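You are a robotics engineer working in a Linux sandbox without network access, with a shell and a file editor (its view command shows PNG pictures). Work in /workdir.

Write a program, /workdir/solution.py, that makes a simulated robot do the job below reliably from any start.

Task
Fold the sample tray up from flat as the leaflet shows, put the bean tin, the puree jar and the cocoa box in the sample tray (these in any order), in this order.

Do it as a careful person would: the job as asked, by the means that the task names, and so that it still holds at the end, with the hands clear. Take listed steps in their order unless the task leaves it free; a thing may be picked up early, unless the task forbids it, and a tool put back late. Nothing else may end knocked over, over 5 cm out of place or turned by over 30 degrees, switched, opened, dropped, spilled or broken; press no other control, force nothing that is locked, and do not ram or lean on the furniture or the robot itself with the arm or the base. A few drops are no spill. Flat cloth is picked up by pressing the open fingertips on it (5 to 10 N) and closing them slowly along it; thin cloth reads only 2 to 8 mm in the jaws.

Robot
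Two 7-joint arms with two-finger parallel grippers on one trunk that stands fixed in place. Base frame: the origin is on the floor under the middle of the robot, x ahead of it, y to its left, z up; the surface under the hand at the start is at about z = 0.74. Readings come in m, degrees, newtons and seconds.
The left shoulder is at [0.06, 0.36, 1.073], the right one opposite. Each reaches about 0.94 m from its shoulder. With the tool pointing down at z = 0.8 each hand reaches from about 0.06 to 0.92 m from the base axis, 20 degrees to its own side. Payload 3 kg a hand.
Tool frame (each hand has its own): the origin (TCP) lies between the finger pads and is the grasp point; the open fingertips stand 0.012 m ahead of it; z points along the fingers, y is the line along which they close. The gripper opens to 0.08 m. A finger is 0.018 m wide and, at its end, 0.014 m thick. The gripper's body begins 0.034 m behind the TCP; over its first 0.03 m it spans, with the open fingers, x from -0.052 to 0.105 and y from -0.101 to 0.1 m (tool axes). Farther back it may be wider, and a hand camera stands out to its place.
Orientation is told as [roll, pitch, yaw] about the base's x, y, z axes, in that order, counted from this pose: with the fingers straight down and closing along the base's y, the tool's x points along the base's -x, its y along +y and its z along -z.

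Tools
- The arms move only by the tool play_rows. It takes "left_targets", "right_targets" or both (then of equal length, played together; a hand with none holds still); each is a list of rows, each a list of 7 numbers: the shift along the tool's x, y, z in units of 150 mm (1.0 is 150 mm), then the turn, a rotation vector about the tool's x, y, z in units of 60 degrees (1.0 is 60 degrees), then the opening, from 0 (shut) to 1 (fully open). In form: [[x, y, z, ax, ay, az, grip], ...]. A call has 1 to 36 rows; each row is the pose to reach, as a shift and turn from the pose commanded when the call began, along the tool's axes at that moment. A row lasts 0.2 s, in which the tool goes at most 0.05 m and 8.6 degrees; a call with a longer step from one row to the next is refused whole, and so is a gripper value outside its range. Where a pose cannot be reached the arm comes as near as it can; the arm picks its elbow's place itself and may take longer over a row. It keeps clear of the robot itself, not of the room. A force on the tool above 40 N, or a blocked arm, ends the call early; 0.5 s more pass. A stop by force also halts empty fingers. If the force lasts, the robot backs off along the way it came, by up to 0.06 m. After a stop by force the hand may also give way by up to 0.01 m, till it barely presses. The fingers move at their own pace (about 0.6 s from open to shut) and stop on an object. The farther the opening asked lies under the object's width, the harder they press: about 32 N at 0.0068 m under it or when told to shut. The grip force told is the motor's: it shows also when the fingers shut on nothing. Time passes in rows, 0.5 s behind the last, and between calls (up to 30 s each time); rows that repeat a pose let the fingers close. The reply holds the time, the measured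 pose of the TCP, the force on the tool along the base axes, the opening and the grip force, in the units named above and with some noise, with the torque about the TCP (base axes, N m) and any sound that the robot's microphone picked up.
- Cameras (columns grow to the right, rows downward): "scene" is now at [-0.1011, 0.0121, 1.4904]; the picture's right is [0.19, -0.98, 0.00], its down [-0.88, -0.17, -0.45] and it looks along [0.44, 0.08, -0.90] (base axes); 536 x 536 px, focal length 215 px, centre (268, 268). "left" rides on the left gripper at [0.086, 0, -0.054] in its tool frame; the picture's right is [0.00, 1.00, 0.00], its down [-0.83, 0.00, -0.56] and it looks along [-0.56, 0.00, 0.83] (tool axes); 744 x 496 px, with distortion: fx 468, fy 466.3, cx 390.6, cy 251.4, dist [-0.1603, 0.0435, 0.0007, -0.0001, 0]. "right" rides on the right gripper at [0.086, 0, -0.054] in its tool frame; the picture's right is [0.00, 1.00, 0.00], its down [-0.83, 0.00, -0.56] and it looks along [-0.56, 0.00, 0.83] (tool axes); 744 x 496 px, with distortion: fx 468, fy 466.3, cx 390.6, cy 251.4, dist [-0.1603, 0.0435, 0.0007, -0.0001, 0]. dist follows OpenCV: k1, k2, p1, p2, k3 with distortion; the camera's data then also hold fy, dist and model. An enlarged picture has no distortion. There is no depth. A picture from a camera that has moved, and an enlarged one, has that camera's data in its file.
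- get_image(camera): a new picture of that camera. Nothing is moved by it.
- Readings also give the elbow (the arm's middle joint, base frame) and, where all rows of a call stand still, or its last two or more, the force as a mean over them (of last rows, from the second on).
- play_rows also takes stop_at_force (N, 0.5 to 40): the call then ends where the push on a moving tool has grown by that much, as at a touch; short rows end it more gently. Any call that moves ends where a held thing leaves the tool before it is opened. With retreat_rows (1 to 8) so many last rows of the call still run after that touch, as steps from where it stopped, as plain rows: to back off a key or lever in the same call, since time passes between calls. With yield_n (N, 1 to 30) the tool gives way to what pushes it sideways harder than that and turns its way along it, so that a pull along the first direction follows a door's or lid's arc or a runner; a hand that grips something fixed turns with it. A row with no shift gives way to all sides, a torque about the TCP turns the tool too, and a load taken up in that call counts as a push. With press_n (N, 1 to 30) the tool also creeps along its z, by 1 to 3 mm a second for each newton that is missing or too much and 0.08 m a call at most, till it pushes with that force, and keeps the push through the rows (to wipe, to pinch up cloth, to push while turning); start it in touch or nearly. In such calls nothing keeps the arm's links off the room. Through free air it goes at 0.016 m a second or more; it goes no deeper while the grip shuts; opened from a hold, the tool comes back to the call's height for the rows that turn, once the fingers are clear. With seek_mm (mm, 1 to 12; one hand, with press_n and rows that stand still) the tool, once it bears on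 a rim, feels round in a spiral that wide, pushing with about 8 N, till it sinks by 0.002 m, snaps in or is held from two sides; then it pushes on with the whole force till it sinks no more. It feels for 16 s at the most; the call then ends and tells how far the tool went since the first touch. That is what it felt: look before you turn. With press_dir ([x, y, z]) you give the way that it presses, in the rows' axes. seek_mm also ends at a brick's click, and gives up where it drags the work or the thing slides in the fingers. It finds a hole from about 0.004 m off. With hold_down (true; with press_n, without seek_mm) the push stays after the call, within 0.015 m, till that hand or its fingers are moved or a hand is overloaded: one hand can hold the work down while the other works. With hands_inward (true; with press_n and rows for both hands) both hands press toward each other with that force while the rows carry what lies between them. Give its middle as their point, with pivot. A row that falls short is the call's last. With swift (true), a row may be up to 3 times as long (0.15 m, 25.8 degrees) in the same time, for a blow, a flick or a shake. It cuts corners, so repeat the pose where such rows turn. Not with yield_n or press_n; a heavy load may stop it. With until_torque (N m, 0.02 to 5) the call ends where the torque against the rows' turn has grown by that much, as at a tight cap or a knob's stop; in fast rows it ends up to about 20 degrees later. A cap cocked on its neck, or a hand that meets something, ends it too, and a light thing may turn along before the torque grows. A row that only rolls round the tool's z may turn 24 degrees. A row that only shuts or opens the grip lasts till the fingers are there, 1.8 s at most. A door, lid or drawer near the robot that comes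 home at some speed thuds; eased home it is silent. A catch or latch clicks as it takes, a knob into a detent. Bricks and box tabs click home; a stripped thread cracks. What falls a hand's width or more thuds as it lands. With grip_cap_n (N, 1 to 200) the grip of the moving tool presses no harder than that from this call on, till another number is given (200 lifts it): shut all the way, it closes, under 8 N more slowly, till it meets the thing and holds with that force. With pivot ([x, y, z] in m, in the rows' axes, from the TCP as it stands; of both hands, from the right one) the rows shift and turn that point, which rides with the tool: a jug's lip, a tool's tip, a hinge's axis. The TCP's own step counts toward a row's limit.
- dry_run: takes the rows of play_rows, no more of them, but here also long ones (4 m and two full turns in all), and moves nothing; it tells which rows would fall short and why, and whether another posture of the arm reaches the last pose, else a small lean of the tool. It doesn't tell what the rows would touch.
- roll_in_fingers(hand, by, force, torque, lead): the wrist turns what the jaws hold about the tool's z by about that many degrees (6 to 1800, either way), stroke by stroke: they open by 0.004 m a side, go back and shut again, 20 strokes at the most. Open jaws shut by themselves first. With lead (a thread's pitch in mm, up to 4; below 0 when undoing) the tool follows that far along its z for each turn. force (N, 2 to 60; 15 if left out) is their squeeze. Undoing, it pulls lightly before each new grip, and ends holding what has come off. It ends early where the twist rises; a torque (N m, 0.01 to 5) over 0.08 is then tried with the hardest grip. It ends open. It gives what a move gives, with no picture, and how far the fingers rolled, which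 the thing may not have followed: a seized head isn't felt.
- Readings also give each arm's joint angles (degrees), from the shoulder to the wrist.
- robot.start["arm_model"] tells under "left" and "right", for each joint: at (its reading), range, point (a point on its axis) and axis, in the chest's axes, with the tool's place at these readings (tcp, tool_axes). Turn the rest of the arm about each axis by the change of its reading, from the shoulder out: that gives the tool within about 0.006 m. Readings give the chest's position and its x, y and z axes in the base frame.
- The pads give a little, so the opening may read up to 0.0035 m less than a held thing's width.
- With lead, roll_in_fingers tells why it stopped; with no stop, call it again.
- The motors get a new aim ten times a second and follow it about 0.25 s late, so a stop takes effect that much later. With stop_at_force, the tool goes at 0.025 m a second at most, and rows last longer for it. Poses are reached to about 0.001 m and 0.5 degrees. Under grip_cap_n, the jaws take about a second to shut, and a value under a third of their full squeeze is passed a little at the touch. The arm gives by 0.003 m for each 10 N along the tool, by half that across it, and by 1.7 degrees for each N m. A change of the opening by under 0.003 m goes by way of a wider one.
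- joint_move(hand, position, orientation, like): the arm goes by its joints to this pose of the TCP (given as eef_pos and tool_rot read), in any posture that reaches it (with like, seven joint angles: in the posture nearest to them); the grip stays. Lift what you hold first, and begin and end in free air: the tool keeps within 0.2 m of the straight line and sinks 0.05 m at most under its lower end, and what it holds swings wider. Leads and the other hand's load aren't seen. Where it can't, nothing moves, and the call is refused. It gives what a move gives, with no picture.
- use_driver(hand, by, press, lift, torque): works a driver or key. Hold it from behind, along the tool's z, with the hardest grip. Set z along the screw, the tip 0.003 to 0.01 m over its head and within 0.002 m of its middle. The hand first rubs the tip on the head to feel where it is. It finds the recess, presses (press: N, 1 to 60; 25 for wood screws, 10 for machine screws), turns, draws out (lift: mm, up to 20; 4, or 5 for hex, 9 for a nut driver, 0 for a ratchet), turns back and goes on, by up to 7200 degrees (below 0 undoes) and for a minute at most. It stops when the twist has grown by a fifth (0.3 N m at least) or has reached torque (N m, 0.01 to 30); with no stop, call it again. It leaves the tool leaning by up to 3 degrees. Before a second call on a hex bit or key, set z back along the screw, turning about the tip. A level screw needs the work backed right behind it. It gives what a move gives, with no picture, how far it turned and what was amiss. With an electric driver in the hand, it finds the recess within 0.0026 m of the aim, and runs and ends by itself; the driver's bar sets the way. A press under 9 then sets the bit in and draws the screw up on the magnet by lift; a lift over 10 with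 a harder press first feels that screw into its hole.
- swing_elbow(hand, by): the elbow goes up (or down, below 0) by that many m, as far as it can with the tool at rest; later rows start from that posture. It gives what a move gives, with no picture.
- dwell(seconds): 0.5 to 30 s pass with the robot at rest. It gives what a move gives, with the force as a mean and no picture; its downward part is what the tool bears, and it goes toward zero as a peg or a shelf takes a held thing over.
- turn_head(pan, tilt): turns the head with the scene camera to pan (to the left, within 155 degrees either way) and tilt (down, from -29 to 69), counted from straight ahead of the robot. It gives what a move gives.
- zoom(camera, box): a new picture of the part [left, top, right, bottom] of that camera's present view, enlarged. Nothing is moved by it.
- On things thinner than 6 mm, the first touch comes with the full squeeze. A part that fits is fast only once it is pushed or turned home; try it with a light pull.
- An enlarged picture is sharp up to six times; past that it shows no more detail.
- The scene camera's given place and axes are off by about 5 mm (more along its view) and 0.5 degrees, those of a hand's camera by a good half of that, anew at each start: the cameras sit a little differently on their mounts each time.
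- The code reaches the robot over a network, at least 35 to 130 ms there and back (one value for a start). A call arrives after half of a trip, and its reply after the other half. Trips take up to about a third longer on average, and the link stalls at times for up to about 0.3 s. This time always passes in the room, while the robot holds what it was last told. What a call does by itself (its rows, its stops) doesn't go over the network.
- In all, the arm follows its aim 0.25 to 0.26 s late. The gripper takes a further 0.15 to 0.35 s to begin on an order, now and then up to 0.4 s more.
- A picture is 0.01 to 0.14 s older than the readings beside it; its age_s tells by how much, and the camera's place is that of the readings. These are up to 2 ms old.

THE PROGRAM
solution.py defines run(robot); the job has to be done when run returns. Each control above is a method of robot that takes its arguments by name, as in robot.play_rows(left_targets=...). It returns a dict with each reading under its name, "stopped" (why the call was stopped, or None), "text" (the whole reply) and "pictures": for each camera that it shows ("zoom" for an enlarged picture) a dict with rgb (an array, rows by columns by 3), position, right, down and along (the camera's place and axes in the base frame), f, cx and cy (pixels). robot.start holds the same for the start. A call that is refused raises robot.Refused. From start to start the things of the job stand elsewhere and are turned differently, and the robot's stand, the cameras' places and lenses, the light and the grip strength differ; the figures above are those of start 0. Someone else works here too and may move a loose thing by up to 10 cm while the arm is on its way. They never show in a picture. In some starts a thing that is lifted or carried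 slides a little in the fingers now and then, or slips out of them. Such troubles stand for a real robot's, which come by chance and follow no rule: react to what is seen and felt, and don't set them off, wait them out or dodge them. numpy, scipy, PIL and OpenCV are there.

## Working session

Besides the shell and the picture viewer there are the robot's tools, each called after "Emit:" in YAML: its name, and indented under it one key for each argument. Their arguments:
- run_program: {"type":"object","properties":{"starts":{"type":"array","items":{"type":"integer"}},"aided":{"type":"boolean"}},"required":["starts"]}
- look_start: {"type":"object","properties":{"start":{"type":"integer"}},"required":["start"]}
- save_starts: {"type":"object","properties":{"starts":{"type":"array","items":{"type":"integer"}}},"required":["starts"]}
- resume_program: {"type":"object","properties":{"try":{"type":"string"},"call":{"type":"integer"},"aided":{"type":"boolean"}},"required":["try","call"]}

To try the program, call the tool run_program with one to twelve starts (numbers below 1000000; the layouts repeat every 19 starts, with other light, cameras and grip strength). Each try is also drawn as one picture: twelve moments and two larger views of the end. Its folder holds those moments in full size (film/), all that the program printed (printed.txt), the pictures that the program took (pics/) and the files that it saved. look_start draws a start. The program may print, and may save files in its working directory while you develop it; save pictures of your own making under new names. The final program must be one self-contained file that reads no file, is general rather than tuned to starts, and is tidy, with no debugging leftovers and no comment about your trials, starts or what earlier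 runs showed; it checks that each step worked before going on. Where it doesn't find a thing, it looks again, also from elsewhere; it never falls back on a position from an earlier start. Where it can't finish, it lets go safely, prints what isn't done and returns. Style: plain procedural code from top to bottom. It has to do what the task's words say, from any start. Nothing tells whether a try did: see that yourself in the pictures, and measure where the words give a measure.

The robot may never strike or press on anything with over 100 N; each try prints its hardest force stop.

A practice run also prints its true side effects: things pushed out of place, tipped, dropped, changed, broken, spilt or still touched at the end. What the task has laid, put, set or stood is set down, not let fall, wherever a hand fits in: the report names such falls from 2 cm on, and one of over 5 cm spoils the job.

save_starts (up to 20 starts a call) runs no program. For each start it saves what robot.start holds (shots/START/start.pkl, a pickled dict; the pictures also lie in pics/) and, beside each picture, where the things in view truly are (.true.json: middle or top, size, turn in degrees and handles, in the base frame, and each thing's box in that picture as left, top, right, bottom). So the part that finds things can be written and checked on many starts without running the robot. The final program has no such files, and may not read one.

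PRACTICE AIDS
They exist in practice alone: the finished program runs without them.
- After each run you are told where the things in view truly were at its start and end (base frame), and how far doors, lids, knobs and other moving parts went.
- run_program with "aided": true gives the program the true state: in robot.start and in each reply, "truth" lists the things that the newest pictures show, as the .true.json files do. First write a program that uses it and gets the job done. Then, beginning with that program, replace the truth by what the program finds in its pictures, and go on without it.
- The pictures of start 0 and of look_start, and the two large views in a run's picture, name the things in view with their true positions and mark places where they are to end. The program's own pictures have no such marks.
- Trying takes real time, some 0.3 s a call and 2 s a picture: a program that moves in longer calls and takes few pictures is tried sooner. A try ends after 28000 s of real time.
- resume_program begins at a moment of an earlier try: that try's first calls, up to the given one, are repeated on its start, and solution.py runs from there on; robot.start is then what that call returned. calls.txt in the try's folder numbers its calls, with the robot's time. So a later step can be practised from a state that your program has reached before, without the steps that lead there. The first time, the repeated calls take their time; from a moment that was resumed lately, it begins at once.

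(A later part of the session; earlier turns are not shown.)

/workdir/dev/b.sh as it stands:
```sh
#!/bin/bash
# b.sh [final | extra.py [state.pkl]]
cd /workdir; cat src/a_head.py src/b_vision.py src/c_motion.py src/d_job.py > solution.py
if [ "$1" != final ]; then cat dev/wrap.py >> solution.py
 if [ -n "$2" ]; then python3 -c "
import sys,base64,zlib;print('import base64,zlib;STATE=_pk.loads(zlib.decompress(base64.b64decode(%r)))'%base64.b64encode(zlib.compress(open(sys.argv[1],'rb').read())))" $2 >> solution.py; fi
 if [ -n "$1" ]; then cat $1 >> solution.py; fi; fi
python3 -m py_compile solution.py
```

```bash
cd /workdir && grep -E "^(GRASP|SAY|RESULT|SETUP|INSIDE|CRASH|RAISE|SURVEY)|stopped|reach" $(ls -d runs/* | tail -1)/log.txt | cut -c1-190
```

```text
INSIDE tin [410 60 0] e-1,1 jar [407 -57 0] e0,-1 box [410 1 -92] e-1,0,-0
GRASP 13 box [411 3 -92] e1,2,-1 left yaw 88.0 gap 50.9
#17 lower<carry l [-1.6 -0.3 18.8] F [0.0 -0.2 0.4] g50.9 stopped in row 13 (left hand): F changed by as much as was asked t1054 j145,-2
INSIDE tin [410 60 0] e-1,1 jar [407 -57 0] e-0,-1 box [406 3 -90] e-1,0,-0
RESULT cocoa box True
INSIDE jar [407 -57 0] e0,-1 box [406 4 -90] e-1,1,-0 tin [410 60 0] e-1,1
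GRASP 38 tin [412 60 0] e-1,1 left yaw -90.0 gap 50.6
#42 lower<carry l [0.2 55.5 19.1] F [-0.1 -0.6 -0.4] g50.6 stopped in row 13 (left hand): F changed by as much as was asked t1108 j-9,-2
INSIDE jar [407 -57 0] e0,-1 box [407 4 -90] e-0,1,-0 tin [410 58 0] e0,1
RESULT bean tin True
INSIDE box [406 3 -90] e-1,0,-0 tin [410 58 0] e0,1 jar [407 -57 0] e0,-1
GRASP 59 jar [409 -53 0] e1,3 right yaw 90.0 gap 45.1
#63 lower<carry r [-0.2 -55.6 21.5] F [-0.7 -0.1 1.1] g45.1 stopped in row 13 (right hand): F changed by as much as was asked t1153 j-6,13
INSIDE box [407 3 -90] e-0,0,-0 tin [410 58 0] e0,1 jar [408 -60 0] e-0,-1
RESULT puree jar True
INSIDE box [406 3 -90] e-1,0,0 tin [410 58 0] e0,1 jar [408 -60 0] e-0,-1
GRASP 82 tin [410 58 0] e0,0 left yaw 60.0 gap 50.3
#86 lower<carry l [14.4 63.2 18.1] F [-0.8 0.6 0.7] g50.3 stopped in row 14 (left hand): F changed by as much as was asked t1203 j19,-4
INSIDE box [408 5 -90] e-1,0,0 tin [426 68 0] e0,1 jar [409 -58 0] e0,-1
GRASP 100 tin [426 68 0] e-1,-1 left yaw -60.0 gap 50.0
#104 lower<carry l [1.2 55.9 19.8] F [-0.1 0.2 0.7] g50.0 stopped in row 13 (left hand): F changed by as much as was asked t1244 j17,-4
INSIDE box [409 7 -91] e-1,0,-1 tin [414 62 0] e-1,1 jar [411 -56 0] e1,-1
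RESULT bean tin True
INSIDE box [409 7 -91] e-1,0,-1 tin [414 62 0] e-1,1 jar [411 -56 0] e1,-1
GRASP 123 jar [411 -52 0] e1,3 right yaw 90.0 gap 45.3
#127 lower<carry r [-16.5 -60.2 18.7] F [0.5 0.2 -0.1] g45.3 stopped in row 12 (right hand): F changed by as much as was asked t1288 j-11,10
INSIDE box [404 7 -92] e-1,1,0 tin [412 60 0] e0,-1 jar [387 -59 0] e-1,-1
#141 grasp<pack r [-12.1 -67.9 23.5] F [0.4 1.2 0.9] g57.7 stopped in row 12 (right hand): F changed by as much as was asked t1318 j-12,14
RAISE grasp the fingers met something beside the puree jar
SAY 142 Trying to redo puree jar: the fingers met something beside the puree jar.
INSIDE box [402 3 -92] e-1,0,-1 tin [408 58 0] e0,1 jar [386 -63 0] e-1,-1
#154 grasp<pack r [-13.1 -65.4 23.5] F [0.4 0.5 1.3] g57.6 stopped in row 12 (right hand): F changed by as much as was asked t1344 j-12,16
RAISE grasp the fingers met something beside the puree jar
SAY 155 Trying to redo puree jar: the fingers met something beside the puree jar.
INSIDE box [401 2 -91] e-1,0,0 tin [406 56 0] e-1,0 jar [387 -64 0] e-0,-1
#167 grasp<pack r [-13.2 -67.3 23.5] F [-0.0 0.8 0.0] g58.0 stopped in row 12 (right hand): F changed by as much as was asked t1370 j-12,6
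RAISE grasp the fingers met something beside the puree jar
SAY 168 Trying to redo puree jar: the fingers met something beside the puree jar.
INSIDE box [400 -1 -90] e-1,-0,-0 tin [404 54 0] e-1,1 jar [386 -68 0] e-0,-2
#181 grasp<pack r [-13.0 -66.6 23.8] F [-0.1 -0.9 0.9] g57.9 stopped in row 12 (right hand): F changed by as much as was asked t1396 j-13,6
RAISE grasp the fingers met something beside the puree jar
SAY 182 Trying to redo puree jar: the fingers met something beside the puree jar.
INSIDE box [399 -2 -90] e-1,0,-0 tin [404 52 0] e0,0 jar [386 -69 0] e0,-2
#194 grasp<pack r [-14.1 -66.2 23.7] F [0.4 0.6 0.3] g57.6 stopped in row 12 (right hand): F changed by as much as was asked t1423 j-13,7
RAISE grasp the fingers met something beside the puree jar
SAY 195 Trying to redo puree jar: the fingers met something beside the puree jar.
INSIDE box [399 -3 -90] e-1,0,-1 tin [402 52 0] e-1,0 jar [386 -70 0] e-0,-2
GRASP 207 jar [389 -66 0] e-1,4 right yaw 60.0 gap 45.5
#211 lower<carry r [2.5 -58.1 19.4] F [0.0 0.5 -0.4] g45.5 stopped in row 13 (right hand): F changed by as much as was asked t1464 j-13,6
INSIDE box [399 -2 -90] e-1,1,-1 tin [402 52 0] e-1,0 jar [403 -67 0] e0,-2
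RESULT puree jar True
INSIDE box [399 -2 -90] e-1,1,-1 tin [402 52 0] e-1,0 jar [403 -67 0] e0,-2
GRASP 227 box [400 8 -90] e-2,11,0 right yaw 90.5 gap 51.0
#231 lower<carry r [10.2 -0.6 20.5] F [-0.1 0.2 0.2] g51.0 stopped in row 12 (right hand): F changed by as much as was asked t1509 j-13,9
INSIDE box [410 -15 -100] e0,0,0 tin [404 52 0] e0,0 jar [405 -66 0] e1,-1
#244 grasp<pack r [11.6 -5.0 23.7] F [0.2 -0.4 0.1] g63.9 stopped in row 12 (right hand): F changed by as much as was asked t1537 j-14,10
RAISE grasp the fingers met something beside the cocoa box
SAY 245 Trying to redo cocoa box: the fingers met something beside the cocoa box.
INSIDE box [410 -15 -100] e-0,-0,-0 tin [404 52 0] e0,1 jar [405 -66 0] e-0,-0
#255 grasp<pack r [13.1 -3.6 23.5] F [-0.8 0.8 1.5] g64.1 stopped in row 12 (right hand): F changed by as much as was asked t1564 j-14,9
RAISE grasp the fingers met something beside the cocoa box
SAY 256 Trying to redo cocoa box: the fingers met something beside the cocoa box.
INSIDE box [411 -15 -100] e-0,0,0 tin [406 52 0] e1,1 jar [406 -67 0] e1,-2
GRASP 269 box [413 -9 -104] e-0,6,-2 right yaw 76.5 gap 51.8
#273 lower<carry r [0.7 -1.3 21.2] F [-0.3 0.3 -0.5] g51.8 stopped in row 12 (right hand): F changed by as much as was asked t1603 j-14,11
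INSIDE box [405 -11 -88] e-0,-0,0 tin [406 52 0] e1,1 jar [405 -67 0] e-1,-1
RESULT cocoa box True
```

```bash
cd /workdir && dev/b.sh final && cp -r src src_v7 && cp solution.py dev/final_v3.py && awk 'length>120{print FILENAME": "FNR}' solution.py; python3 -m pyflakes solution.py 2>/dev/null; grep -nE "truth|open\(|last_dropped|look_inside" solution.py; md5sum solution.py; diff dev/final_v2.py solution.py | grep '^>' | cut -c1-130
```

```text
089beaeaa166d000cbfac9f68fba11b3  solution.py
>     """The tin shows a darker disc in a steel ring; glare and reflections may hide some of the edge between them."""
>     plan = grid(PLAN_XS, PLAN_YS, THINGS["bean tin"].height)
>     image = sample(view, view.colour[..., 2], plan)
>     steel = image * (sample(view, view.teal | view.orange | view.purple, plan) < 0.5)
>     radius, sector = np.hypot(x, y), np.round(np.arctan2(y, x) * 8 / np.pi) % 16
>     steps = np.array([mean(steel, ring & (sector == k)) - mean(image, disc & (sector == k)) for k in range(16)])
>     share = np.clip(steps / 0.35, -1, 1).mean(axis=0) * region * (mean(image, radius < 17) < 1.0)
>     row, column = np.unravel_index(cv2.GaussianBlur(share + 0.2 * steps.mean(axis=0), (0, 0), 1).argmax(), share.shape)
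>     return np.array([*plan_point(column, row), 0.0]), 2 * share[row, column] - 1
>     bot.upright[name] = frame is not None
>     return THINGS[name].length == THINGS[name].width and (bot.upright[name] or name not in bot.slipped)
> 
> 
> def in_tray(bot, frame):
>     return bot.folds[NEAR] > 20 and distance_to_area(frame[:2], bot.tray, -60, 60, -96, 96) < 0
> 
> 
> def opening_for(bot, name):
>     """How wide the fingers open to go down round a thing: there is little room for them in the tray."""
>     return THINGS[name].length + 12 if in_tray(bot, bot.things[name]) else 80
>     frame, spread = bot.things[name], opening_for(bot, name) / 2 + FINGER
>     dx, dy = frame[:2] - SHOULDERS[hand_for(frame)]
>     outward = np.degrees(np.arctan2(dy, dx))
>     # Where the wrist would reach its stop, the hand goes round the other way.
>     yaws = yaws + 180 * (outward - yaws > 105)
>         yaws = yaws[abs(yaws - outward) <= 45]
>         gaps += [distance_to_area(other[:2], hand, -9, 9, -spread, spread) - 30 for other in neighbours(bot, name)]
>             # The fingers are thicker at the height of the walls' tops.
>             fingers = to_world(hand, list(product((-9, 9), (-spread - 8, spread + 8))))
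>             outside = distance_to_area(fingers, bot.tray, -WALL_CREASE, WALL_CREASE, -END_WALL, END_WALL)
>             gaps.append((-outside if in_tray(bot, frame) else outside).min() - 2)
>     lean, opening = bot.aim[hand][4], opening_for(bot, name) / 80
>     over = pose_in((seen[0], seen[1], yaw), -12 * sin(lean), 0, 75, 0, opening, lean)
>     play(bot, {hand: [over]}, rest=3)
>     touched = play(bot, {hand: [shifted(bot, hand, dz=GRASP_HEIGHT - 75)]}, 5, stop_at_force=6)
>     if not touched:
>         play(bot, {hand: [shifted(bot, hand, grip=0)]}, rest=7, grip_cap_n=GRIP)
>         if THINGS[name].width - 8 < finger_gap(bot, hand) < THINGS[name].length + 5:
>             return
>         play(bot, {hand: [shifted(bot, hand, grip=opening)]}, rest=4)
>     play(bot, {hand: [over]}, 15, 0)
>     raise Trouble(f"the fingers met something beside the {name}" if touched else f"the {name} is not in the fingers")
>         bot.dropped.discard(name)
>             bot.dropped.add(name)
> def take_stock(bot, wanted):
>     """Note where things stand in the tray. If one that belongs there is not seen, look over the whole table."""
>     expected, bot.packed = {wanted, *bot.packed}, {}
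>     if expected - set(bot.packed):
>         survey(bot)
>         # Glare may hide a thing from above that the head camera sees in the tray.
>         for name in [name for name, frame in bot.things.items() if in_tray(bot, frame)]:
>             bot.packed[name] = bot.things.pop(name)
>     take_stock(bot, name)
>     if name in bot.packed:
>         if name not in bot.dropped:
>             return True
>         bot.things[name] = bot.packed.pop(name)
>         park(bot)
>     take_stock(bot, name)
>                           things={}, missed={}, packed={}, upright={}, slipped=set(), dropped=set())
```

Emit:
run_program:
  starts: [2020,3000,3001,3002,3003,3004,3005,3006,3007,3008,3009,3010]

```text
start 2020: the program ran to its end; ended at 1097 s after 586 calls; force stops 2, the hardest at 40 N; side effects: none; picture: runs/073_start2020/film.png
truly, at the start (base frame, m): sample tray middle [0.439, 0.051, 0.741], turned -125.0 degrees; bean tin middle [0.406, 0.418, 0.765], turned 130.0 degrees; sample tray inside top [0.443, 0.049, 0.742], turned -125.0 degrees; puree jar middle [0.317, -0.173, 0.764], turned 150.0 degrees; cocoa box middle [0.573, -0.136, 0.763], turned 43.0 degrees; sample tray right back ear middle [0.439, -0.111, 0.741], turned to 0.0 degrees (shut 90.0, open 0.0); sample tray left front ear middle [0.44, 0.214, 0.741], turned to 0.0 degrees (shut 90.0, open 0.0); sample tray left inner wall middle [0.552, 0.211, 0.741], turned to 0.0 degrees (shut 90.0, open 0.0); sample tray left wall top middle [0.535, 0.186, 0.741], turned to 0.0 degrees (shut 90.0, open 0.0); sample tray left outer wall middle [0.517, 0.161, 0.741], turned to 0.0 degrees (shut 90.0, open 0.0); sample tray back wall middle [0.517, -0.003, 0.741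], turned to 0.0 degrees (shut 90.0, open 0.0); sample tray right wall top middle [0.344, -0.083, 0.741], turned to 0.0 degrees (shut 90.0, open 0.0); sample tray right inner wall middle [0.326, -0.108, 0.741], turned to 0.0 degrees (shut 90.0, open 0.0); sample tray right outer wall middle [0.362, -0.058, 0.741], turned to 0.0 degrees (shut 90.0, open 0.0); sample tray front wall middle [0.362, 0.106, 0.741], turned to 0.0 degrees (shut 90.0, open 0.0); sample tray left back ear middle [0.592, 0.106, 0.741], turned to 0.0 degrees (shut 90.0, open 0.0)
truly, at the end (base frame, m): sample tray middle [0.434, -0.001, 0.741], turned -90.0 degrees; bean tin middle [0.436, 0.062, 0.767], turned 40.0 degrees; sample tray inside top [0.438, -0.001, 0.742], turned -90.0 degrees; puree jar middle [0.434, -0.06, 0.766], turned -118.0 degrees; cocoa box middle [0.437, -0.004, 0.765], turned 0.0 degrees
truly, parts that move: sample tray right back ear turns from 90 (shut) to 0 (open) degrees: 0 at the start, -27.7 to 146.8 on the way, 89.6 at the end; sample tray left front ear turns from 90 (shut) to 0 (open) degrees: 0 at the start, -17.7 to 143.7 on the way, 89.6 at the end; sample tray left inner wall turns from 90 (shut) to 0 (open) degrees: 0 at the start, -0.1 to 136.5 on the way, 92 at the end; sample tray left wall top turns from 90 (shut) to 0 (open) degrees: 0 at the start, 0 to 88.6 on the way, 87.3 at the end; sample tray left outer wall turns from 90 (shut) to 0 (open) degrees: 0 at the start, -0.1 to 90.6 on the way, 89.5 at the end; sample tray back wall turns from 90 (shut) to 0 (open) degrees: 0 at the start, 0 to 149 on the way, 87 at the end; sample tray right wall top turns from 90 (shut) to 0 (open) degrees: 0 at the start, -0.1 to 88.3 on the way, 86.8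 at the end; sample tray right inner wall turns from 90 (shut) to 0 (open) degrees: 0 at the start, 0 to 136 on the way, 92.4 at the end
Moving the blank: stopped in row 2 (left hand): the force on the tool passed its limit at 40 N (the readings are from after the stop); the commanded pose is now the measured one.
The tray is folded, and all three things stand in it.

start 3000: the program ran to its end; ended at 972 s after 490 calls; force stops 3, the hardest at 40 N; side effects: none; picture: runs/073_start3000/film.png
truly, at the start (base frame, m): sample tray middle [0.371, -0.018, 0.741], turned -73.0 degrees; bean tin middle [0.483, 0.367, 0.765], turned -99.0 degrees; sample tray inside top [0.374, -0.017, 0.742], turned -73.0 degrees; puree jar middle [0.37, -0.446, 0.764], turned -91.0 degrees; cocoa box middle [0.625, -0.191, 0.763], turned -2.0 degrees; sample tray right inner wall middle [0.428, -0.205, 0.741], turned to 0.0 degrees (shut 90.0, open 0.0); sample tray right wall top middle [0.419, -0.176, 0.741], turned to 0.0 degrees (shut 90.0, open 0.0); sample tray right back ear middle [0.498, -0.118, 0.741], turned to 0.0 degrees (shut 90.0, open 0.0); sample tray right outer wall middle [0.41, -0.147, 0.741], turned to 0.0 degrees (shut 90.0, open 0.0); sample tray right front ear middle [0.321, -0.173, 0.741], turned to 0.0 degrees (shut 90.0, open 0.0); leaflet middle [0.797, -0.031, 0.873], turned -92.0 degrees; sample tray left back ear middle [0.421, 0.136, 0.741], turned to 0.0 degrees (shut 90.0, open 0.0); sample tray back wall middle [0.461, 0.009, 0.741], turned to 0.0 degrees (shut 90.0, open 0.0); espresso cup middle [0.86, 0.31, 0.768], turned -10.0 degrees; sample tray left outer wall middle [0.331, 0.11, 0.741], turned to 0.0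 degrees (shut 90.0, open 0.0); sample tray left wall top middle [0.322, 0.14, 0.741], turned to 0.0 degrees (shut 90.0, open 0.0)
truly, at the end (base frame, m): sample tray middle [0.438, 0.0, 0.741], turned -90.0 degrees; bean tin middle [0.439, 0.056, 0.767], turned 171.0 degrees; sample tray inside top [0.442, 0.0, 0.742], turned -90.0 degrees; puree jar middle [0.437, -0.061, 0.766], turned -1.0 degrees; cocoa box middle [0.438, -0.002, 0.765], turned 0.0 degrees
truly, parts that move: sample tray right inner wall turns from 90 (shut) to 0 (open) degrees: 0 at the start, 0 to 136.6 on the way, 92 at the end; sample tray right wall top turns from 90 (shut) to 0 (open) degrees: 0 at the start, 0 to 88.8 on the way, 87.3 at the end; sample tray right back ear turns from 90 (shut) to 0 (open) degrees: 0 at the start, -19.5 to 145 on the way, 89.5 at the end; sample tray right outer wall turns from 90 (shut) to 0 (open) degrees: 0 at the start, 0 to 90.6 on the way, 89.5 at the end; sample tray right front ear turns from 90 (shut) to 0 (open) degrees: 0 at the start, -23.9 to 148.2 on the way, 89.6 at the end; sample tray left back ear turns from 90 (shut) to 0 (open) degrees: 0 at the start, -19.5 to 145.8 on the way, 89.5 at the end; sample tray back wall turns from 90 (shut) to 0 (open) degrees: 0 at the start, 0 to 146.2 on the way, 86.1 at the end; sample tray left outer wall turns from 90 (shut) to 0 (open) degrees: 0 at the start, -0.1 to 90.6 on the way, 89.5 at the end
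Moving the blank: stopped in row 8 (left hand): the force on the tool passed its limit at 40 N (the readings are from after the stop); the commanded pose is now the measured one.
Moving the blank: stopped in row 6 (right hand): the force on the tool passed its limit at 40 N (the readings are from after the stop); the commanded pose is now the measured one.
Trying to put the bean tin in the tray: the bean tin is not in the fingers.
The tray is folded, and all three things stand in it.

start 3001: the program ran to its end; ended at 998 s after 503 calls; force stops 2, the hardest at 40 N; side effects: none; picture: runs/073_start3001/film.png
truly, at the start (base frame, m): sample tray middle [0.468, 0.157, 0.741], turned -108.0 degrees; bean tin middle [0.628, 0.451, 0.765], turned 137.0 degrees; sample tray inside top [0.472, 0.156, 0.742], turned -108.0 degrees; puree jar middle [0.543, -0.155, 0.764], turned -148.0 degrees; cocoa box middle [0.58, -0.276, 0.763], turned 145.0 degrees; sample tray left inner wall middle [0.53, 0.343, 0.741], turned to 0.0 degrees (shut 90.0, open 0.0); sample tray left wall top middle [0.52, 0.314, 0.741], turned to 0.0 degrees (shut 90.0, open 0.0); sample tray left outer wall middle [0.511, 0.285, 0.741], turned to 0.0 degrees (shut 90.0, open 0.0); sample tray left back ear middle [0.598, 0.254, 0.741], turned to 0.0 degrees (shut 90.0, open 0.0); sample tray left front ear middle [0.422, 0.312, 0.741], turned to 0.0 degrees (shut 90.0, open 0.0); leaflet middle [0.873, -0.017, 0.873], turned -86.0 degrees; sample tray right back ear middle [0.515, 0.002, 0.741], turned to 0.0 degrees (shut 90.0, open 0.0); sample tray back wall middle [0.558, 0.127, 0.741], turned to 0.0 degrees (shut 90.0, open 0.0); sample tray front wall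 middle [0.378, 0.187, 0.741], turned to 0.0 degrees (shut 90.0, open 0.0); sample tray right inner wall middle [0.407, -0.029, 0.741], turned to 0.0 degrees (shut 90.0, open 0.0); sample tray right wall top middle [0.416, 0.0, 0.741], turned to 0.0 degrees (shut 90.0, open 0.0)
truly, at the end (base frame, m): sample tray middle [0.487, 0.005, 0.741], turned -90.0 degrees; bean tin middle [0.49, 0.065, 0.767], turned 47.0 degrees; sample tray inside top [0.491, 0.005, 0.742], turned -90.0 degrees; puree jar middle [0.489, -0.056, 0.766], turned -43.0 degrees; cocoa box middle [0.486, 0.006, 0.765], turned -180.0 degrees
truly, parts that move: sample tray left inner wall turns from 90 (shut) to 0 (open) degrees: 0 at the start, -0.1 to 138.4 on the way, 92.4 at the end; sample tray left wall top turns from 90 (shut) to 0 (open) degrees: 0 at the start, 0 to 88.2 on the way, 86.9 at the end; sample tray left outer wall turns from 90 (shut) to 0 (open) degrees: 0 at the start, -0.1 to 90.6 on the way, 89.5 at the end; sample tray left back ear turns from 90 (shut) to 0 (open) degrees: 0 at the start, -24.8 to 147.2 on the way, 89.6 at the end; sample tray left front ear turns from 90 (shut) to 0 (open) degrees: 0 at the start, -24 to 146.7 on the way, 89.6 at the end; sample tray right back ear turns from 90 (shut) to 0 (open) degrees: 0 at the start, -24.8 to 149.5 on the way, 89.6 at the end; sample tray back wall turns from 90 (shut) to 0 (open) degrees: 0 at the start, 0 to 148 on the way, 87.4 at the end; sample tray front wall turns from 90 (shut) to 0 (open) degrees: 0 at the start, 0 to 147.7 on the way, 87 at the end
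Moving the blank: stopped in row 12 (left hand): the force on the tool passed its limit at 40 N (the readings are from after the stop); the commanded pose is now the measured one.
Trying to lock the right end wall: stopped in row 3 (right hand): the force on the tool passed its limit at 40 N (the readings are from after the stop); the commanded pose is now the measured one.
The tray is folded, and all three things stand in it.

start 3002: the program ran to its end; ended at 1038 s after 537 calls; force stops 2, the hardest at 40 N; side effects: none; picture: runs/073_start3002/film.png
truly, at the start (base frame, m): sample tray middle [0.496, 0.041, 0.741], turned 84.0 degrees; bean tin middle [0.476, 0.354, 0.765], turned 27.0 degrees; sample tray inside top [0.492, 0.041, 0.742], turned 84.0 degrees; puree jar middle [0.576, -0.257, 0.764], turned 158.0 degrees; cocoa box middle [0.36, -0.274, 0.763], turned -75.0 degrees; sample tray left inner wall middle [0.474, -0.154, 0.741], turned to 0.0 degrees (shut 90.0, open 0.0); sample tray left wall top middle [0.478, -0.123, 0.741], turned to 0.0 degrees (shut 90.0, open 0.0); sample tray right front ear middle [0.603, 0.163, 0.741], turned to 0.0 degrees (shut 90.0, open 0.0); sample tray right outer wall middle [0.51, 0.175, 0.741], turned to 0.0 degrees (shut 90.0, open 0.0); sample tray right wall top middle [0.514, 0.205, 0.741], turned to 0.0 degrees (shut 90.0, open 0.0); sample tray left front ear middle [0.574, -0.101, 0.741], turned to 0.0 degrees (shut 90.0, open 0.0); sample tray right inner wall middle [0.517, 0.235, 0.741], turned to 0.0 degrees (shut 90.0, open 0.0); sample tray left outer wall middle [0.481, -0.093, 0.741], turned to 0.0 degrees (shut 90.0, open 0.0); sample tray front wall middle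 [0.59, 0.031, 0.741], turned to 0.0 degrees (shut 90.0, open 0.0); sample tray right back ear middle [0.418, 0.183, 0.741], turned to 0.0 degrees (shut 90.0, open 0.0); leaflet middle [0.806, 0.039, 0.873], turned -94.0 degrees
truly, at the end (base frame, m): sample tray middle [0.439, 0.001, 0.741], turned 89.0 degrees; bean tin middle [0.44, 0.066, 0.767], turned -65.0 degrees; sample tray inside top [0.435, 0.001, 0.742], turned 89.0 degrees; puree jar middle [0.441, -0.06, 0.766], turned -114.0 degrees; cocoa box middle [0.439, 0.001, 0.765], turned -1.0 degrees
truly, parts that move: sample tray left inner wall turns from 90 (shut) to 0 (open) degrees: 0 at the start, 0 to 138.1 on the way, 91.1 at the end; sample tray left wall top turns from 90 (shut) to 0 (open) degrees: 0 at the start, -0.1 to 89.6 on the way, 88.1 at the end; sample tray right front ear turns from 90 (shut) to 0 (open) degrees: 0 at the start, -26.2 to 145.8 on the way, 89.6 at the end; sample tray right outer wall turns from 90 (shut) to 0 (open) degrees: 0 at the start, -0.1 to 90.6 on the way, 89.5 at the end; sample tray right wall top turns from 90 (shut) to 0 (open) degrees: 0 at the start, 0 to 88.4 on the way, 87.1 at the end; sample tray left front ear turns from 90 (shut) to 0 (open) degrees: 0 at the start, -26.2 to 147.3 on the way, 89.6 at the end; sample tray right inner wall turns from 90 (shut) to 0 (open) degrees: 0 at the start, 0 to 139 on the way, 92.1 at the end; sample tray left outer wall turns from 90 (shut) to 0 (open) degrees: 0 at the start, 0 to 90.6 on the way, 89.5 at the end
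Trying to raise the near long wall: stopped in row 2 (right hand): the force on the tool passed its limit at 40 N (the readings are from after the stop); the commanded pose is now the measured one.
Trying to put the cocoa box in the tray: stopped in row 10 (right hand): the held thing left the tool; the commanded pose is now the measured one.
The tray is folded, and all three things stand in it.

start 3003: the program ran to its end; ended at 1141 s after 604 calls; force stops 3, the hardest at 40 N; side effects: none; picture: runs/073_start3003/film.png
truly, at the start (base frame, m): sample tray middle [0.519, 0.003, 0.741], turned -58.0 degrees; bean tin middle [0.497, 0.425, 0.765], turned 161.0 degrees; sample tray inside top [0.522, 0.005, 0.742], turned -58.0 degrees; puree jar middle [0.513, -0.305, 0.764], turned 155.0 degrees; cocoa box middle [0.407, -0.384, 0.763], turned -166.0 degrees; sample tray left back ear middle [0.527, 0.164, 0.741], turned to 0.0 degrees (shut 90.0, open 0.0); sample tray right inner wall middle [0.623, -0.163, 0.741], turned to 0.0 degrees (shut 90.0, open 0.0); sample tray right front ear middle [0.511, -0.159, 0.741], turned to 0.0 degrees (shut 90.0, open 0.0); sample tray right wall top middle [0.607, -0.138, 0.741], turned to 0.0 degrees (shut 90.0, open 0.0); sample tray back wall middle [0.599, 0.053, 0.741], turned to 0.0 degrees (shut 90.0, open 0.0); sample tray left outer wall middle [0.448, 0.117, 0.741], turned to 0.0 degrees (shut 90.0, open 0.0); sample tray right outer wall middle [0.59, -0.111, 0.741], turned to 0.0 degrees (shut 90.0, open 0.0); sample tray left wall top middle [0.431, 0.143, 0.741], turned to 0.0 degrees (shut 90.0, open 0.0); sample tray left inner wall middle [0.415, 0.168, 0.741], turned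 to 0.0 degrees (shut 90.0, open 0.0); sample tray right back ear middle [0.668, -0.061, 0.741], turned to 0.0 degrees (shut 90.0, open 0.0); sample tray left front ear middle [0.37, 0.066, 0.741], turned to 0.0 degrees (shut 90.0, open 0.0)
truly, at the end (base frame, m): sample tray middle [0.44, 0.0, 0.741], turned -90.0 degrees; bean tin middle [0.441, 0.057, 0.767], turned 71.0 degrees; sample tray inside top [0.444, 0.0, 0.742], turned -90.0 degrees; puree jar middle [0.442, -0.06, 0.766], turned -115.0 degrees; cocoa box middle [0.441, -0.002, 0.765], turned 180.0 degrees
truly, parts that move: sample tray left back ear turns from 90 (shut) to 0 (open) degrees: 0 at the start, -18.2 to 144 on the way, 89.5 at the end; sample tray right inner wall turns from 90 (shut) to 0 (open) degrees: 0 at the start, 0 to 132.5 on the way, 92.7 at the end; sample tray right front ear turns from 90 (shut) to 0 (open) degrees: 0 at the start, -23 to 150.5 on the way, 89.5 at the end; sample tray right wall top turns from 90 (shut) to 0 (open) degrees: 0 at the start, 0 to 88 on the way, 86.6 at the end; sample tray back wall turns from 90 (shut) to 0 (open) degrees: 0 at the start, 0 to 145.7 on the way, 84.7 at the end; sample tray left outer wall turns from 90 (shut) to 0 (open) degrees: 0 at the start, -0.1 to 90.5 on the way, 89.5 at the end; sample tray right outer wall turns from 90 (shut) to 0 (open) degrees: 0 at the start, 0 to 90.5 on the way, 89.5 at the end; sample tray left wall top turns from 90 (shut) to 0 (open) degrees: 0 at the start, 0 to 88.3 on the way, 87 at the end
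Trying to raise the near long wall: stopped in row 2 (right hand): the force on the tool passed its limit at 40 N (the readings are from after the stop); the commanded pose is now the measured one.
Trying to raise the near long wall: stopped in row 3 (right hand): the force on the tool passed its limit at 40 N (the readings are from after the stop); the commanded pose is now the measured one.
The tray is folded, and all three things stand in it.

start 3004: the program ran to its end; ended at 1084 s after 539 calls; force stops 0; side effects: none; picture: runs/073_start3004/film.png
truly, at the start (base frame, m): sample tray middle [0.616, -0.098, 0.741], turned -103.0 degrees; bean tin middle [0.512, 0.259, 0.765], turned -135.0 degrees; sample tray inside top [0.62, -0.099, 0.742], turned -103.0 degrees; puree jar middle [0.523, -0.283, 0.766], turned -74.0 degrees; cocoa box middle [0.763, -0.35, 0.763], turned 106.0 degrees; sample tray left inner wall middle [0.659, 0.093, 0.741], turned to -0.0 degrees (shut 90.0, open 0.0); sample tray left wall top middle [0.653, 0.063, 0.741], turned to -0.0 degrees (shut 90.0, open 0.0); sample tray left outer wall middle [0.646, 0.033, 0.741], turned to 0.0 degrees (shut 90.0, open 0.0); sample tray left front ear middle [0.555, 0.052, 0.741], turned to 0.0 degrees (shut 90.0, open 0.0); sample tray left back ear middle [0.736, 0.011, 0.741], turned to 0.0 degrees (shut 90.0, open 0.0); sample tray right front ear middle [0.497, -0.207, 0.741], turned to 0.0 degrees (shut 90.0, open 0.0); sample tray right inner wall middle [0.573, -0.289, 0.741], turned to 0.0 degrees (shut 90.0, open 0.0); sample tray right wall top middle [0.58, -0.259, 0.741], turned to 0.0 degrees (shut 90.0, open 0.0); sample tray right outer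 wall middle [0.587, -0.229, 0.741], turned to -0.0 degrees (shut 90.0, open 0.0); sample tray front wall middle [0.524, -0.077, 0.741], turned to 0.0 degrees (shut 90.0, open 0.0); sample tray back wall middle [0.709, -0.119, 0.741], turned to -0.0 degrees (shut 90.0, open 0.0)
truly, at the end (base frame, m): sample tray middle [0.539, -0.003, 0.741], turned -90.0 degrees; bean tin middle [0.538, 0.053, 0.767], turned 135.0 degrees; sample tray inside top [0.543, -0.003, 0.742], turned -90.0 degrees; puree jar middle [0.537, -0.062, 0.766], turned 15.0 degrees; cocoa box middle [0.536, 0.0, 0.765], turned 180.0 degrees
truly, parts that move: sample tray left inner wall turns from 90 (shut) to 0 (open) degrees: -0 at the start, -0 to 134.8 on the way, 92.1 at the end; sample tray left wall top turns from 90 (shut) to 0 (open) degrees: -0 at the start, -0.3 to 88.4 on the way, 87.2 at the end; sample tray left outer wall turns from 90 (shut) to 0 (open) degrees: 0 at the start, -0.1 to 90.6 on the way, 89.5 at the end; sample tray left front ear turns from 90 (shut) to 0 (open) degrees: 0 at the start, -14.5 to 146.8 on the way, 89.5 at the end; sample tray left back ear turns from 90 (shut) to 0 (open) degrees: 0 at the start, -19.9 to 146.6 on the way, 89.5 at the end; sample tray right front ear turns from 90 (shut) to 0 (open) degrees: 0 at the start, -14.5 to 149.1 on the way, 89.5 at the end; sample tray right inner wall turns from 90 (shut) to 0 (open) degrees: 0 at the start, 0 to 135.4 on the way, 92.3 at the end; sample tray right wall top turns from 90 (shut) to 0 (open) degrees: 0 at the start, 0 to 88.6 on the way, 87 at the end
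The tray is folded, and all three things stand in it.

start 3005: the program ran to its end; ended at 1114 s after 577 calls; force stops 3, the hardest at 40 N; side effects: none; picture: runs/073_start3005/film.png
truly, at the start (base frame, m): sample tray middle [0.467, -0.231, 0.741], turned -80.0 degrees; bean tin middle [0.348, 0.465, 0.765], turned 31.0 degrees; sample tray inside top [0.47, -0.23, 0.742], turned -80.0 degrees; puree jar middle [0.303, -0.216, 0.764], turned -17.0 degrees; cocoa box middle [0.517, 0.074, 0.763], turned -54.0 degrees; sample tray right back ear middle [0.582, -0.345, 0.741], turned to 0.0 degrees (shut 90.0, open 0.0); sample tray back wall middle [0.56, -0.214, 0.741], turned to 0.0 degrees (shut 90.0, open 0.0); sample tray right outer wall middle [0.491, -0.363, 0.741], turned to 0.0 degrees (shut 90.0, open 0.0); sample tray right wall top middle [0.496, -0.394, 0.741], turned to 0.0 degrees (shut 90.0, open 0.0); sample tray right inner wall middle [0.502, -0.423, 0.741], turned to 0.0 degrees (shut 90.0, open 0.0); leaflet middle [0.798, 0.002, 0.873], turned -93.0 degrees; sample tray right front ear middle [0.399, -0.378, 0.741], turned to 0.0 degrees (shut 90.0, open 0.0); sample tray front wall middle [0.374, -0.248, 0.741], turned to 0.0 degrees (shut 90.0, open 0.0); sample tray left back ear middle [0.534, -0.084, 0.741], turned to 0.0 degrees (shut 90.0, open 0.0); sample tray left outer wall middle [0.442, -0.099, 0.741], turned to 0.0 degrees (shut 90.0, open 0.0); sample tray left wall top middle [0.437, -0.068, 0.741], turned to 0.0 degrees (shut 90.0, open 0.0)
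truly, at the end (base frame, m): sample tray middle [0.437, -0.002, 0.741], turned -89.0 degrees; bean tin middle [0.438, 0.058, 0.767], turned -55.0 degrees; sample tray inside top [0.441, -0.002, 0.742], turned -89.0 degrees; puree jar middle [0.437, -0.062, 0.766], turned 73.0 degrees; cocoa box middle [0.44, -0.002, 0.765], turned 0.0 degrees
truly, parts that move: sample tray right back ear turns from 90 (shut) to 0 (open) degrees: 0 at the start, -24 to 150.8 on the way, 89.6 at the end; sample tray back wall turns from 90 (shut) to 0 (open) degrees: 0 at the start, 0 to 147.7 on the way, 86.9 at the end; sample tray right outer wall turns from 90 (shut) to 0 (open) degrees: 0 at the start, 0 to 90.6 on the way, 89.5 at the end; sample tray right wall top turns from 90 (shut) to 0 (open) degrees: 0 at the start, 0 to 88.4 on the way, 86.8 at the end; sample tray right inner wall turns from 90 (shut) to 0 (open) degrees: 0 at the start, 0 to 138.4 on the way, 92.4 at the end; sample tray right front ear turns from 90 (shut) to 0 (open) degrees: 0 at the start, -25.2 to 149.4 on the way, 89.6 at the end; sample tray front wall turns from 90 (shut) to 0 (open) degrees: 0 at the start, 0 to 148.1 on the way, 86.5 at the end; sample tray left back ear turns from 90 (shut) to 0 (open) degrees: 0 at the start, -24 to 150.4 on the way, 89.6 at the end
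Moving the blank: stopped in row 9 (right hand): the force on the tool passed its limit at 40 N (the readings are from after the stop); the commanded pose is now the measured one.
Moving the blank: stopped in row 10 (right hand): the force on the tool passed its limit at 40 N (the readings are from after the stop); the commanded pose is now the measured one.
Moving the blank: stopped in row 11 (left hand): the force on the tool passed its limit at 40 N (the readings are from after the stop); the commanded pose is now the measured one.
Trying to put the bean tin in the tray: the bean tin is not in the fingers.
The tray is folded, and all three things stand in it.

start 3006: the program ran to its end; ended at 896 s after 449 calls; force stops 0; side effects: none; picture: runs/073_start3006/film.png
truly, at the start (base frame, m): sample tray middle [0.573, 0.027, 0.741], turned 134.0 degrees; bean tin middle [0.477, 0.397, 0.765], turned -74.0 degrees; sample tray inside top [0.57, 0.024, 0.742], turned 134.0 degrees; puree jar middle [0.669, -0.321, 0.764], turned 1.0 degrees; cocoa box middle [0.602, -0.24, 0.763], turned -51.0 degrees; sample tray right front ear middle [0.547, 0.187, 0.741], turned to 0.0 degrees (shut 90.0, open 0.0); sample tray right outer wall middle [0.479, 0.123, 0.741], turned to 0.0 degrees (shut 90.0, open 0.0); sample tray right wall top middle [0.457, 0.145, 0.741], turned to 0.0 degrees (shut 90.0, open 0.0); sample tray right inner wall middle [0.436, 0.167, 0.741], turned to 0.0 degrees (shut 90.0, open 0.0); sample tray left back ear middle [0.598, -0.133, 0.741], turned to 0.0 degrees (shut 90.0, open 0.0); sample tray front wall middle [0.64, 0.093, 0.741], turned to 0.0 degrees (shut 90.0, open 0.0); sample tray right back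 ear middle [0.413, 0.057, 0.741], turned to 0.0 degrees (shut 90.0, open 0.0); sample tray back wall middle [0.505, -0.039, 0.741], turned to 0.0 degrees (shut 90.0, open 0.0); sample tray left outer wall middle [0.666, -0.07, 0.741], turned to 0.0 degrees (shut 90.0, open 0.0); sample tray left wall top middle [0.688, -0.092, 0.741], turned to 0.0 degrees (shut 90.0, open 0.0); sample tray left inner wall middle [0.709, -0.114, 0.741], turned to 0.0 degrees (shut 90.0, open 0.0)
truly, at the end (base frame, m): sample tray middle [0.563, -0.003, 0.741], turned 93.0 degrees; bean tin middle [0.561, 0.054, 0.767], turned -161.0 degrees; sample tray inside top [0.559, -0.004, 0.742], turned 93.0 degrees; puree jar middle [0.567, -0.063, 0.766], turned 95.0 degrees; cocoa box middle [0.563, -0.002, 0.765], turned 3.0 degrees
truly, parts that move: sample tray right front ear turns from 90 (shut) to 0 (open) degrees: 0 at the start, -20.2 to 146.6 on the way, 89.5 at the end; sample tray right outer wall turns from 90 (shut) to 0 (open) degrees: 0 at the start, -0.1 to 90.5 on the way, 89.5 at the end; sample tray right wall top turns from 90 (shut) to 0 (open) degrees: 0 at the start, 0 to 88.6 on the way, 87.3 at the end; sample tray right inner wall turns from 90 (shut) to 0 (open) degrees: 0 at the start, 0 to 135.9 on the way, 91.9 at the end; sample tray left back ear turns from 90 (shut) to 0 (open) degrees: 0 at the start, -18.1 to 151 on the way, 89.5 at the end; sample tray front wall turns from 90 (shut) to 0 (open) degrees: 0 at the start, 0 to 146.4 on the way, 85.8 at the end; sample tray right back ear turns from 90 (shut) to 0 (open) degrees: 0 at the start, -18.1 to 145.1 on the way, 89.5 at the end; sample tray back wall turns from 90 (shut) to 0 (open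) degrees: 0 at the start, 0 to 145.7 on the way, 86.3 at the end
The tray is folded, and all three things stand in it.

start 3007: the program ran to its end; ended at 970 s after 495 calls; force stops 1, the hardest at 40 N; side effects: none; picture: runs/073_start3007/film.png
truly, at the start (base frame, m): sample tray middle [0.461, -0.065, 0.741], turned 125.0 degrees; bean tin middle [0.463, 0.294, 0.765], turned -154.0 degrees; sample tray inside top [0.458, -0.067, 0.742], turned 125.0 degrees; puree jar middle [0.378, -0.362, 0.764], turned 64.0 degrees; cocoa box middle [0.49, -0.28, 0.763], turned -54.0 degrees; sample tray left back ear middle [0.462, -0.227, 0.741], turned to 0.0 degrees (shut 90.0, open 0.0); sample tray right front ear middle [0.461, 0.097, 0.741], turned to 0.0 degrees (shut 90.0, open 0.0); sample tray left inner wall middle [0.574, -0.225, 0.741], turned to 0.0 degrees (shut 90.0, open 0.0); sample tray front wall middle [0.539, -0.011, 0.741], turned to 0.0 degrees (shut 90.0, open 0.0); sample tray left wall top middle [0.556, -0.2, 0.741], turned to 0.0 degrees (shut 90.0, open 0.0); sample tray left outer wall middle [0.539, -0.175, 0.741], turned to 0.0 degrees (shut 90.0, open 0.0); sample tray right outer wall middle [0.384, 0.045, 0.741], turned to 0.0 degrees (shut 90.0, open 0.0); sample tray right wall top middle [0.366, 0.07, 0.741], turned to 0.0 degrees (shut 90.0, open 0.0); sample tray right inner wall middle [0.349, 0.095, 0.741], turned to 0.0 degrees (shut 90.0, open 0.0); sample tray left front ear middle [0.614, -0.12, 0.741], turned to 0.0 degrees (shut 90.0, open 0.0); sample tray back wall middle [0.384, -0.119, 0.741], turned to 0.0 degrees (shut 90.0, open 0.0)
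truly, at the end (base frame, m): sample tray middle [0.47, -0.014, 0.741], turned 93.0 degrees; bean tin middle [0.469, 0.047, 0.767], turned 123.0 degrees; sample tray inside top [0.466, -0.014, 0.742], turned 93.0 degrees; puree jar middle [0.471, -0.069, 0.766], turned 156.0 degrees; cocoa box middle [0.471, -0.017, 0.765], turned 3.0 degrees
truly, parts that move: sample tray left back ear turns from 90 (shut) to 0 (open) degrees: 0 at the start, -21.2 to 152.6 on the way, 89.6 at the end; sample tray right front ear turns from 90 (shut) to 0 (open) degrees: 0 at the start, -26.6 to 149.8 on the way, 89.6 at the end; sample tray left inner wall turns from 90 (shut) to 0 (open) degrees: 0 at the start, 0 to 137.8 on the way, 92.6 at the end; sample tray front wall turns from 90 (shut) to 0 (open) degrees: 0 at the start, 0 to 148.6 on the way, 86.6 at the end; sample tray left wall top turns from 90 (shut) to 0 (open) degrees: 0 at the start, 0 to 88.2 on the way, 86.7 at the end; sample tray left outer wall turns from 90 (shut) to 0 (open) degrees: 0 at the start, 0 to 90.6 on the way, 89.5 at the end; sample tray right outer wall turns from 90 (shut) to 0 (open) degrees: 0 at the start, 0 to 90.6 on the way, 89.5 at the end; sample tray right wall top turns from 90 (shut) to 0 (open) degrees: 0 at the start, -0.2 to 88.2 on the way, 86.9 at the end
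Trying to raise the near long wall: stopped in row 2 (right hand): the force on the tool passed its limit at 40 N (the readings are from after the stop); the commanded pose is now the measured one.
The tray is folded, and all three things stand in it.

start 3008: the program ran to its end; ended at 1037 s after 515 calls; force stops 3, the hardest at 40 N; side effects: none; picture: runs/073_start3008/film.png
truly, at the start (base frame, m): sample tray middle [0.439, 0.051, 0.741], turned -125.0 degrees; bean tin middle [0.406, 0.418, 0.765], turned 130.0 degrees; sample tray inside top [0.443, 0.049, 0.742], turned -125.0 degrees; puree jar middle [0.317, -0.173, 0.764], turned 150.0 degrees; cocoa box middle [0.573, -0.136, 0.763], turned 43.0 degrees; leaflet middle [0.802, -0.025, 0.873], turned -94.0 degrees; sample tray left inner wall middle [0.552, 0.211, 0.741], turned to 0.0 degrees (shut 90.0, open 0.0); sample tray left wall top middle [0.535, 0.186, 0.741], turned to 0.0 degrees (shut 90.0, open 0.0); sample tray left front ear middle [0.44, 0.214, 0.741], turned to 0.0 degrees (shut 90.0, open 0.0); sample tray left outer wall middle [0.517, 0.161, 0.741], turned to 0.0 degrees (shut 90.0, open 0.0); sample tray right back ear middle [0.439, -0.111, 0.741], turned to 0.0 degrees (shut 90.0, open 0.0); sample tray back wall middle [0.517, -0.003, 0.741], turned to 0.0 degrees (shut 90.0, open 0.0); sample tray left back ear middle [0.592, 0.106, 0.741], turned to 0.0 degrees (shut 90.0, open 0.0); sample tray front wall middle [0.362, 0.106, 0.741], turned to 0.0 degrees (shut 90.0, open 0.0); sample tray right outer wall middle [0.362, -0.058, 0.741], turned to 0.0 degrees (shut 90.0, open 0.0); sample tray right wall top middle [0.344, -0.083, 0.741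], turned to 0.0 degrees (shut 90.0, open 0.0)
truly, at the end (base frame, m): sample tray middle [0.442, 0.002, 0.741], turned -91.0 degrees; bean tin middle [0.445, 0.061, 0.767], turned 38.0 degrees; sample tray inside top [0.446, 0.002, 0.742], turned -91.0 degrees; puree jar middle [0.442, -0.059, 0.766], turned -121.0 degrees; cocoa box middle [0.442, 0.001, 0.765], turned -2.0 degrees
truly, parts that move: sample tray left inner wall turns from 90 (shut) to 0 (open) degrees: 0 at the start, 0 to 137.2 on the way, 92.4 at the end; sample tray left wall top turns from 90 (shut) to 0 (open) degrees: 0 at the start, -0.4 to 88.1 on the way, 86.8 at the end; sample tray left front ear turns from 90 (shut) to 0 (open) degrees: 0 at the start, -22.5 to 148.2 on the way, 89.5 at the end; sample tray left outer wall turns from 90 (shut) to 0 (open) degrees: 0 at the start, -0.1 to 90.5 on the way, 89.5 at the end; sample tray right back ear turns from 90 (shut) to 0 (open) degrees: 0 at the start, -27.6 to 150.4 on the way, 89.6 at the end; sample tray back wall turns from 90 (shut) to 0 (open) degrees: 0 at the start, 0 to 149 on the way, 87 at the end; sample tray left back ear turns from 90 (shut) to 0 (open) degrees: 0 at the start, -27.6 to 149.3 on the way, 89.6 at the end; sample tray front wall turns from 90 (shut) to 0 (open) degrees: 0 at the start, 0 to 147.2 on the way, 85.3 at the end
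The tray is folded, and all three things stand in it.

start 3009: the program ran to its end; ended at 1196 s after 609 calls; force stops 0; side effects: none; picture: runs/073_start3009/film.png
truly, at the start (base frame, m): sample tray middle [0.495, 0.129, 0.741], turned -93.0 degrees; bean tin middle [0.367, 0.384, 0.765], turned -105.0 degrees; sample tray inside top [0.499, 0.129, 0.742], turned -93.0 degrees; puree jar middle [0.53, -0.154, 0.764], turned 101.0 degrees; cocoa box middle [0.377, -0.363, 0.763], turned 157.0 degrees; sample tray left outer wall middle [0.502, 0.263, 0.741], turned to 0.0 degrees (shut 90.0, open 0.0); sample tray left wall top middle [0.504, 0.294, 0.741], turned to 0.0 degrees (shut 90.0, open 0.0); sample tray left back ear middle [0.595, 0.256, 0.741], turned to 0.0 degrees (shut 90.0, open 0.0); sample tray left inner wall middle [0.506, 0.324, 0.741], turned to 0.0 degrees (shut 90.0, open 0.0); sample tray back wall middle [0.589, 0.124, 0.741], turned to 0.0 degrees (shut 90.0, open 0.0); sample tray left front ear middle [0.41, 0.267, 0.741], turned to 0.0 degrees (shut 90.0, open 0.0); sample tray front wall middle [0.4, 0.134, 0.741], turned to 0.0 degrees (shut 90.0, open 0.0); leaflet middle [0.739, 0.073, 0.873], turned -89.0 degrees; sample tray right inner wall middle [0.483, -0.066, 0.741], turned to 0.0 degrees (shut 90.0, open 0.0); sample tray right outer wall middle [0.487, -0.005, 0.741], turned to 0.0 degrees (shut 90.0, open 0.0); sample tray right wall top middle [0.485, -0.036, 0.741], turned to 0.0 degrees (shut 90.0, open 0.0)
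truly, at the end (base frame, m): sample tray middle [0.402, -0.001, 0.741], turned -90.0 degrees; bean tin middle [0.401, 0.058, 0.767], turned 166.0 degrees; sample tray inside top [0.406, -0.001, 0.742], turned -90.0 degrees; puree jar middle [0.403, -0.06, 0.766], turned -170.0 degrees; cocoa box middle [0.401, -0.003, 0.765], turned 180.0 degrees
truly, parts that move: sample tray left outer wall turns from 90 (shut) to 0 (open) degrees: 0 at the start, -0.1 to 90.6 on the way, 89.5 at the end; sample tray left wall top turns from 90 (shut) to 0 (open) degrees: 0 at the start, 0 to 88 on the way, 86.7 at the end; sample tray left back ear turns from 90 (shut) to 0 (open) degrees: 0 at the start, -19.3 to 151.3 on the way, 89.6 at the end; sample tray left inner wall turns from 90 (shut) to 0 (open) degrees: 0 at the start, -0.1 to 137 on the way, 92.5 at the end; sample tray back wall turns from 90 (shut) to 0 (open) degrees: 0 at the start, 0 to 146.1 on the way, 87.7 at the end; sample tray left front ear turns from 90 (shut) to 0 (open) degrees: 0 at the start, -27.7 to 150.2 on the way, 89.6 at the end; sample tray front wall turns from 90 (shut) to 0 (open) degrees: 0 at the start, 0 to 150 on the way, 86.4 at the end; sample tray right inner wall turns from 90 (shut) to 0 (open) degrees: 0 at the start, 0 to 135.4 on the way, 92.3 at the end
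Trying to put the bean tin in the tray: the bean tin is not in the fingers.
The tray is folded, and all three things stand in it.

start 3010: the program ran to its end; ended at 1093 s after 546 calls; force stops 2, the hardest at 40 N; side effects: none; picture: runs/073_start3010/film.png
truly, at the start (base frame, m): sample tray middle [0.431, -0.073, 0.741], turned 55.0 degrees; bean tin middle [0.496, 0.321, 0.765], turned 160.0 degrees; sample tray inside top [0.428, -0.071, 0.742], turned 55.0 degrees; puree jar middle [0.588, -0.433, 0.764], turned -2.0 degrees; cocoa box middle [0.441, -0.465, 0.763], turned -84.0 degrees; leaflet middle [0.782, -0.159, 0.873], turned -99.0 degrees; sample tray right front ear middle [0.583, -0.017, 0.741], turned to 0.0 degrees (shut 90.0, open 0.0); sample tray right inner wall middle [0.542, 0.088, 0.741], turned to 0.0 degrees (shut 90.0, open 0.0); sample tray right outer wall middle [0.507, 0.037, 0.741], turned to 0.0 degrees (shut 90.0, open 0.0); sample tray left front ear middle [0.432, -0.236, 0.741], turned to 0.0 degrees (shut 90.0, open 0.0); sample tray front wall middle [0.509, -0.127, 0.741], turned to 0.0 degrees (shut 90.0, open 0.0); sample tray right back ear middle [0.43, 0.089, 0.741], turned to 0.0 degrees (shut 90.0, open 0.0); sample tray left inner wall middle [0.32, -0.235, 0.741], turned to 0.0 degrees (shut 90.0, open 0.0); sample tray left wall top middle [0.337, -0.21, 0.741], turned to 0.0 degrees (shut 90.0, open 0.0); espresso cup middle [0.86, 0.26, 0.768], turned -10.0 degrees; sample tray left outer wall middle [0.355, -0.184, 0.741], turned to 0.0 degrees (shut 90.0, open 0.0)
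truly, at the end (base frame, m): sample tray middle [0.427, 0.002, 0.741], turned 90.0 degrees; bean tin middle [0.429, 0.063, 0.767], turned 69.0 degrees; sample tray inside top [0.423, 0.002, 0.742], turned 90.0 degrees; puree jar middle [0.429, -0.059, 0.766], turned 28.0 degrees; cocoa box middle [0.427, 0.001, 0.765], turned 0.0 degrees
truly, parts that move: sample tray right front ear turns from 90 (shut) to 0 (open) degrees: 0 at the start, -26.5 to 151.2 on the way, 89.6 at the end; sample tray right inner wall turns from 90 (shut) to 0 (open) degrees: 0 at the start, 0 to 138.2 on the way, 91.3 at the end; sample tray right outer wall turns from 90 (shut) to 0 (open) degrees: 0 at the start, -0.1 to 90.6 on the way, 89.5 at the end; sample tray left front ear turns from 90 (shut) to 0 (open) degrees: 0 at the start, -26.5 to 153.9 on the way, 89.6 at the end; sample tray front wall turns from 90 (shut) to 0 (open) degrees: 0 at the start, 0 to 148.6 on the way, 87.2 at the end; sample tray right back ear turns from 90 (shut) to 0 (open) degrees: 0 at the start, -26.4 to 147.4 on the way, 89.6 at the end; sample tray left inner wall turns from 90 (shut) to 0 (open) degrees: 0 at the start, 0 to 136.6 on the way, 91.1 at the end; sample tray left wall top turns from 90 (shut) to 0 (open) degrees: 0 at the start, 0 to 89.7 on the way, 88.2 at the end
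Moving the blank: stopped in row 9 (right hand): the force on the tool passed its limit at 40 N (the readings are from after the stop); the commanded pose is now the measured one.
Trying to lock the right end wall: stopped in row 3 (right hand): the force on the tool passed its limit at 40 N (the readings are from after the stop); the commanded pose is now the measured one.
The tray is folded, and all three things stand in it.
```

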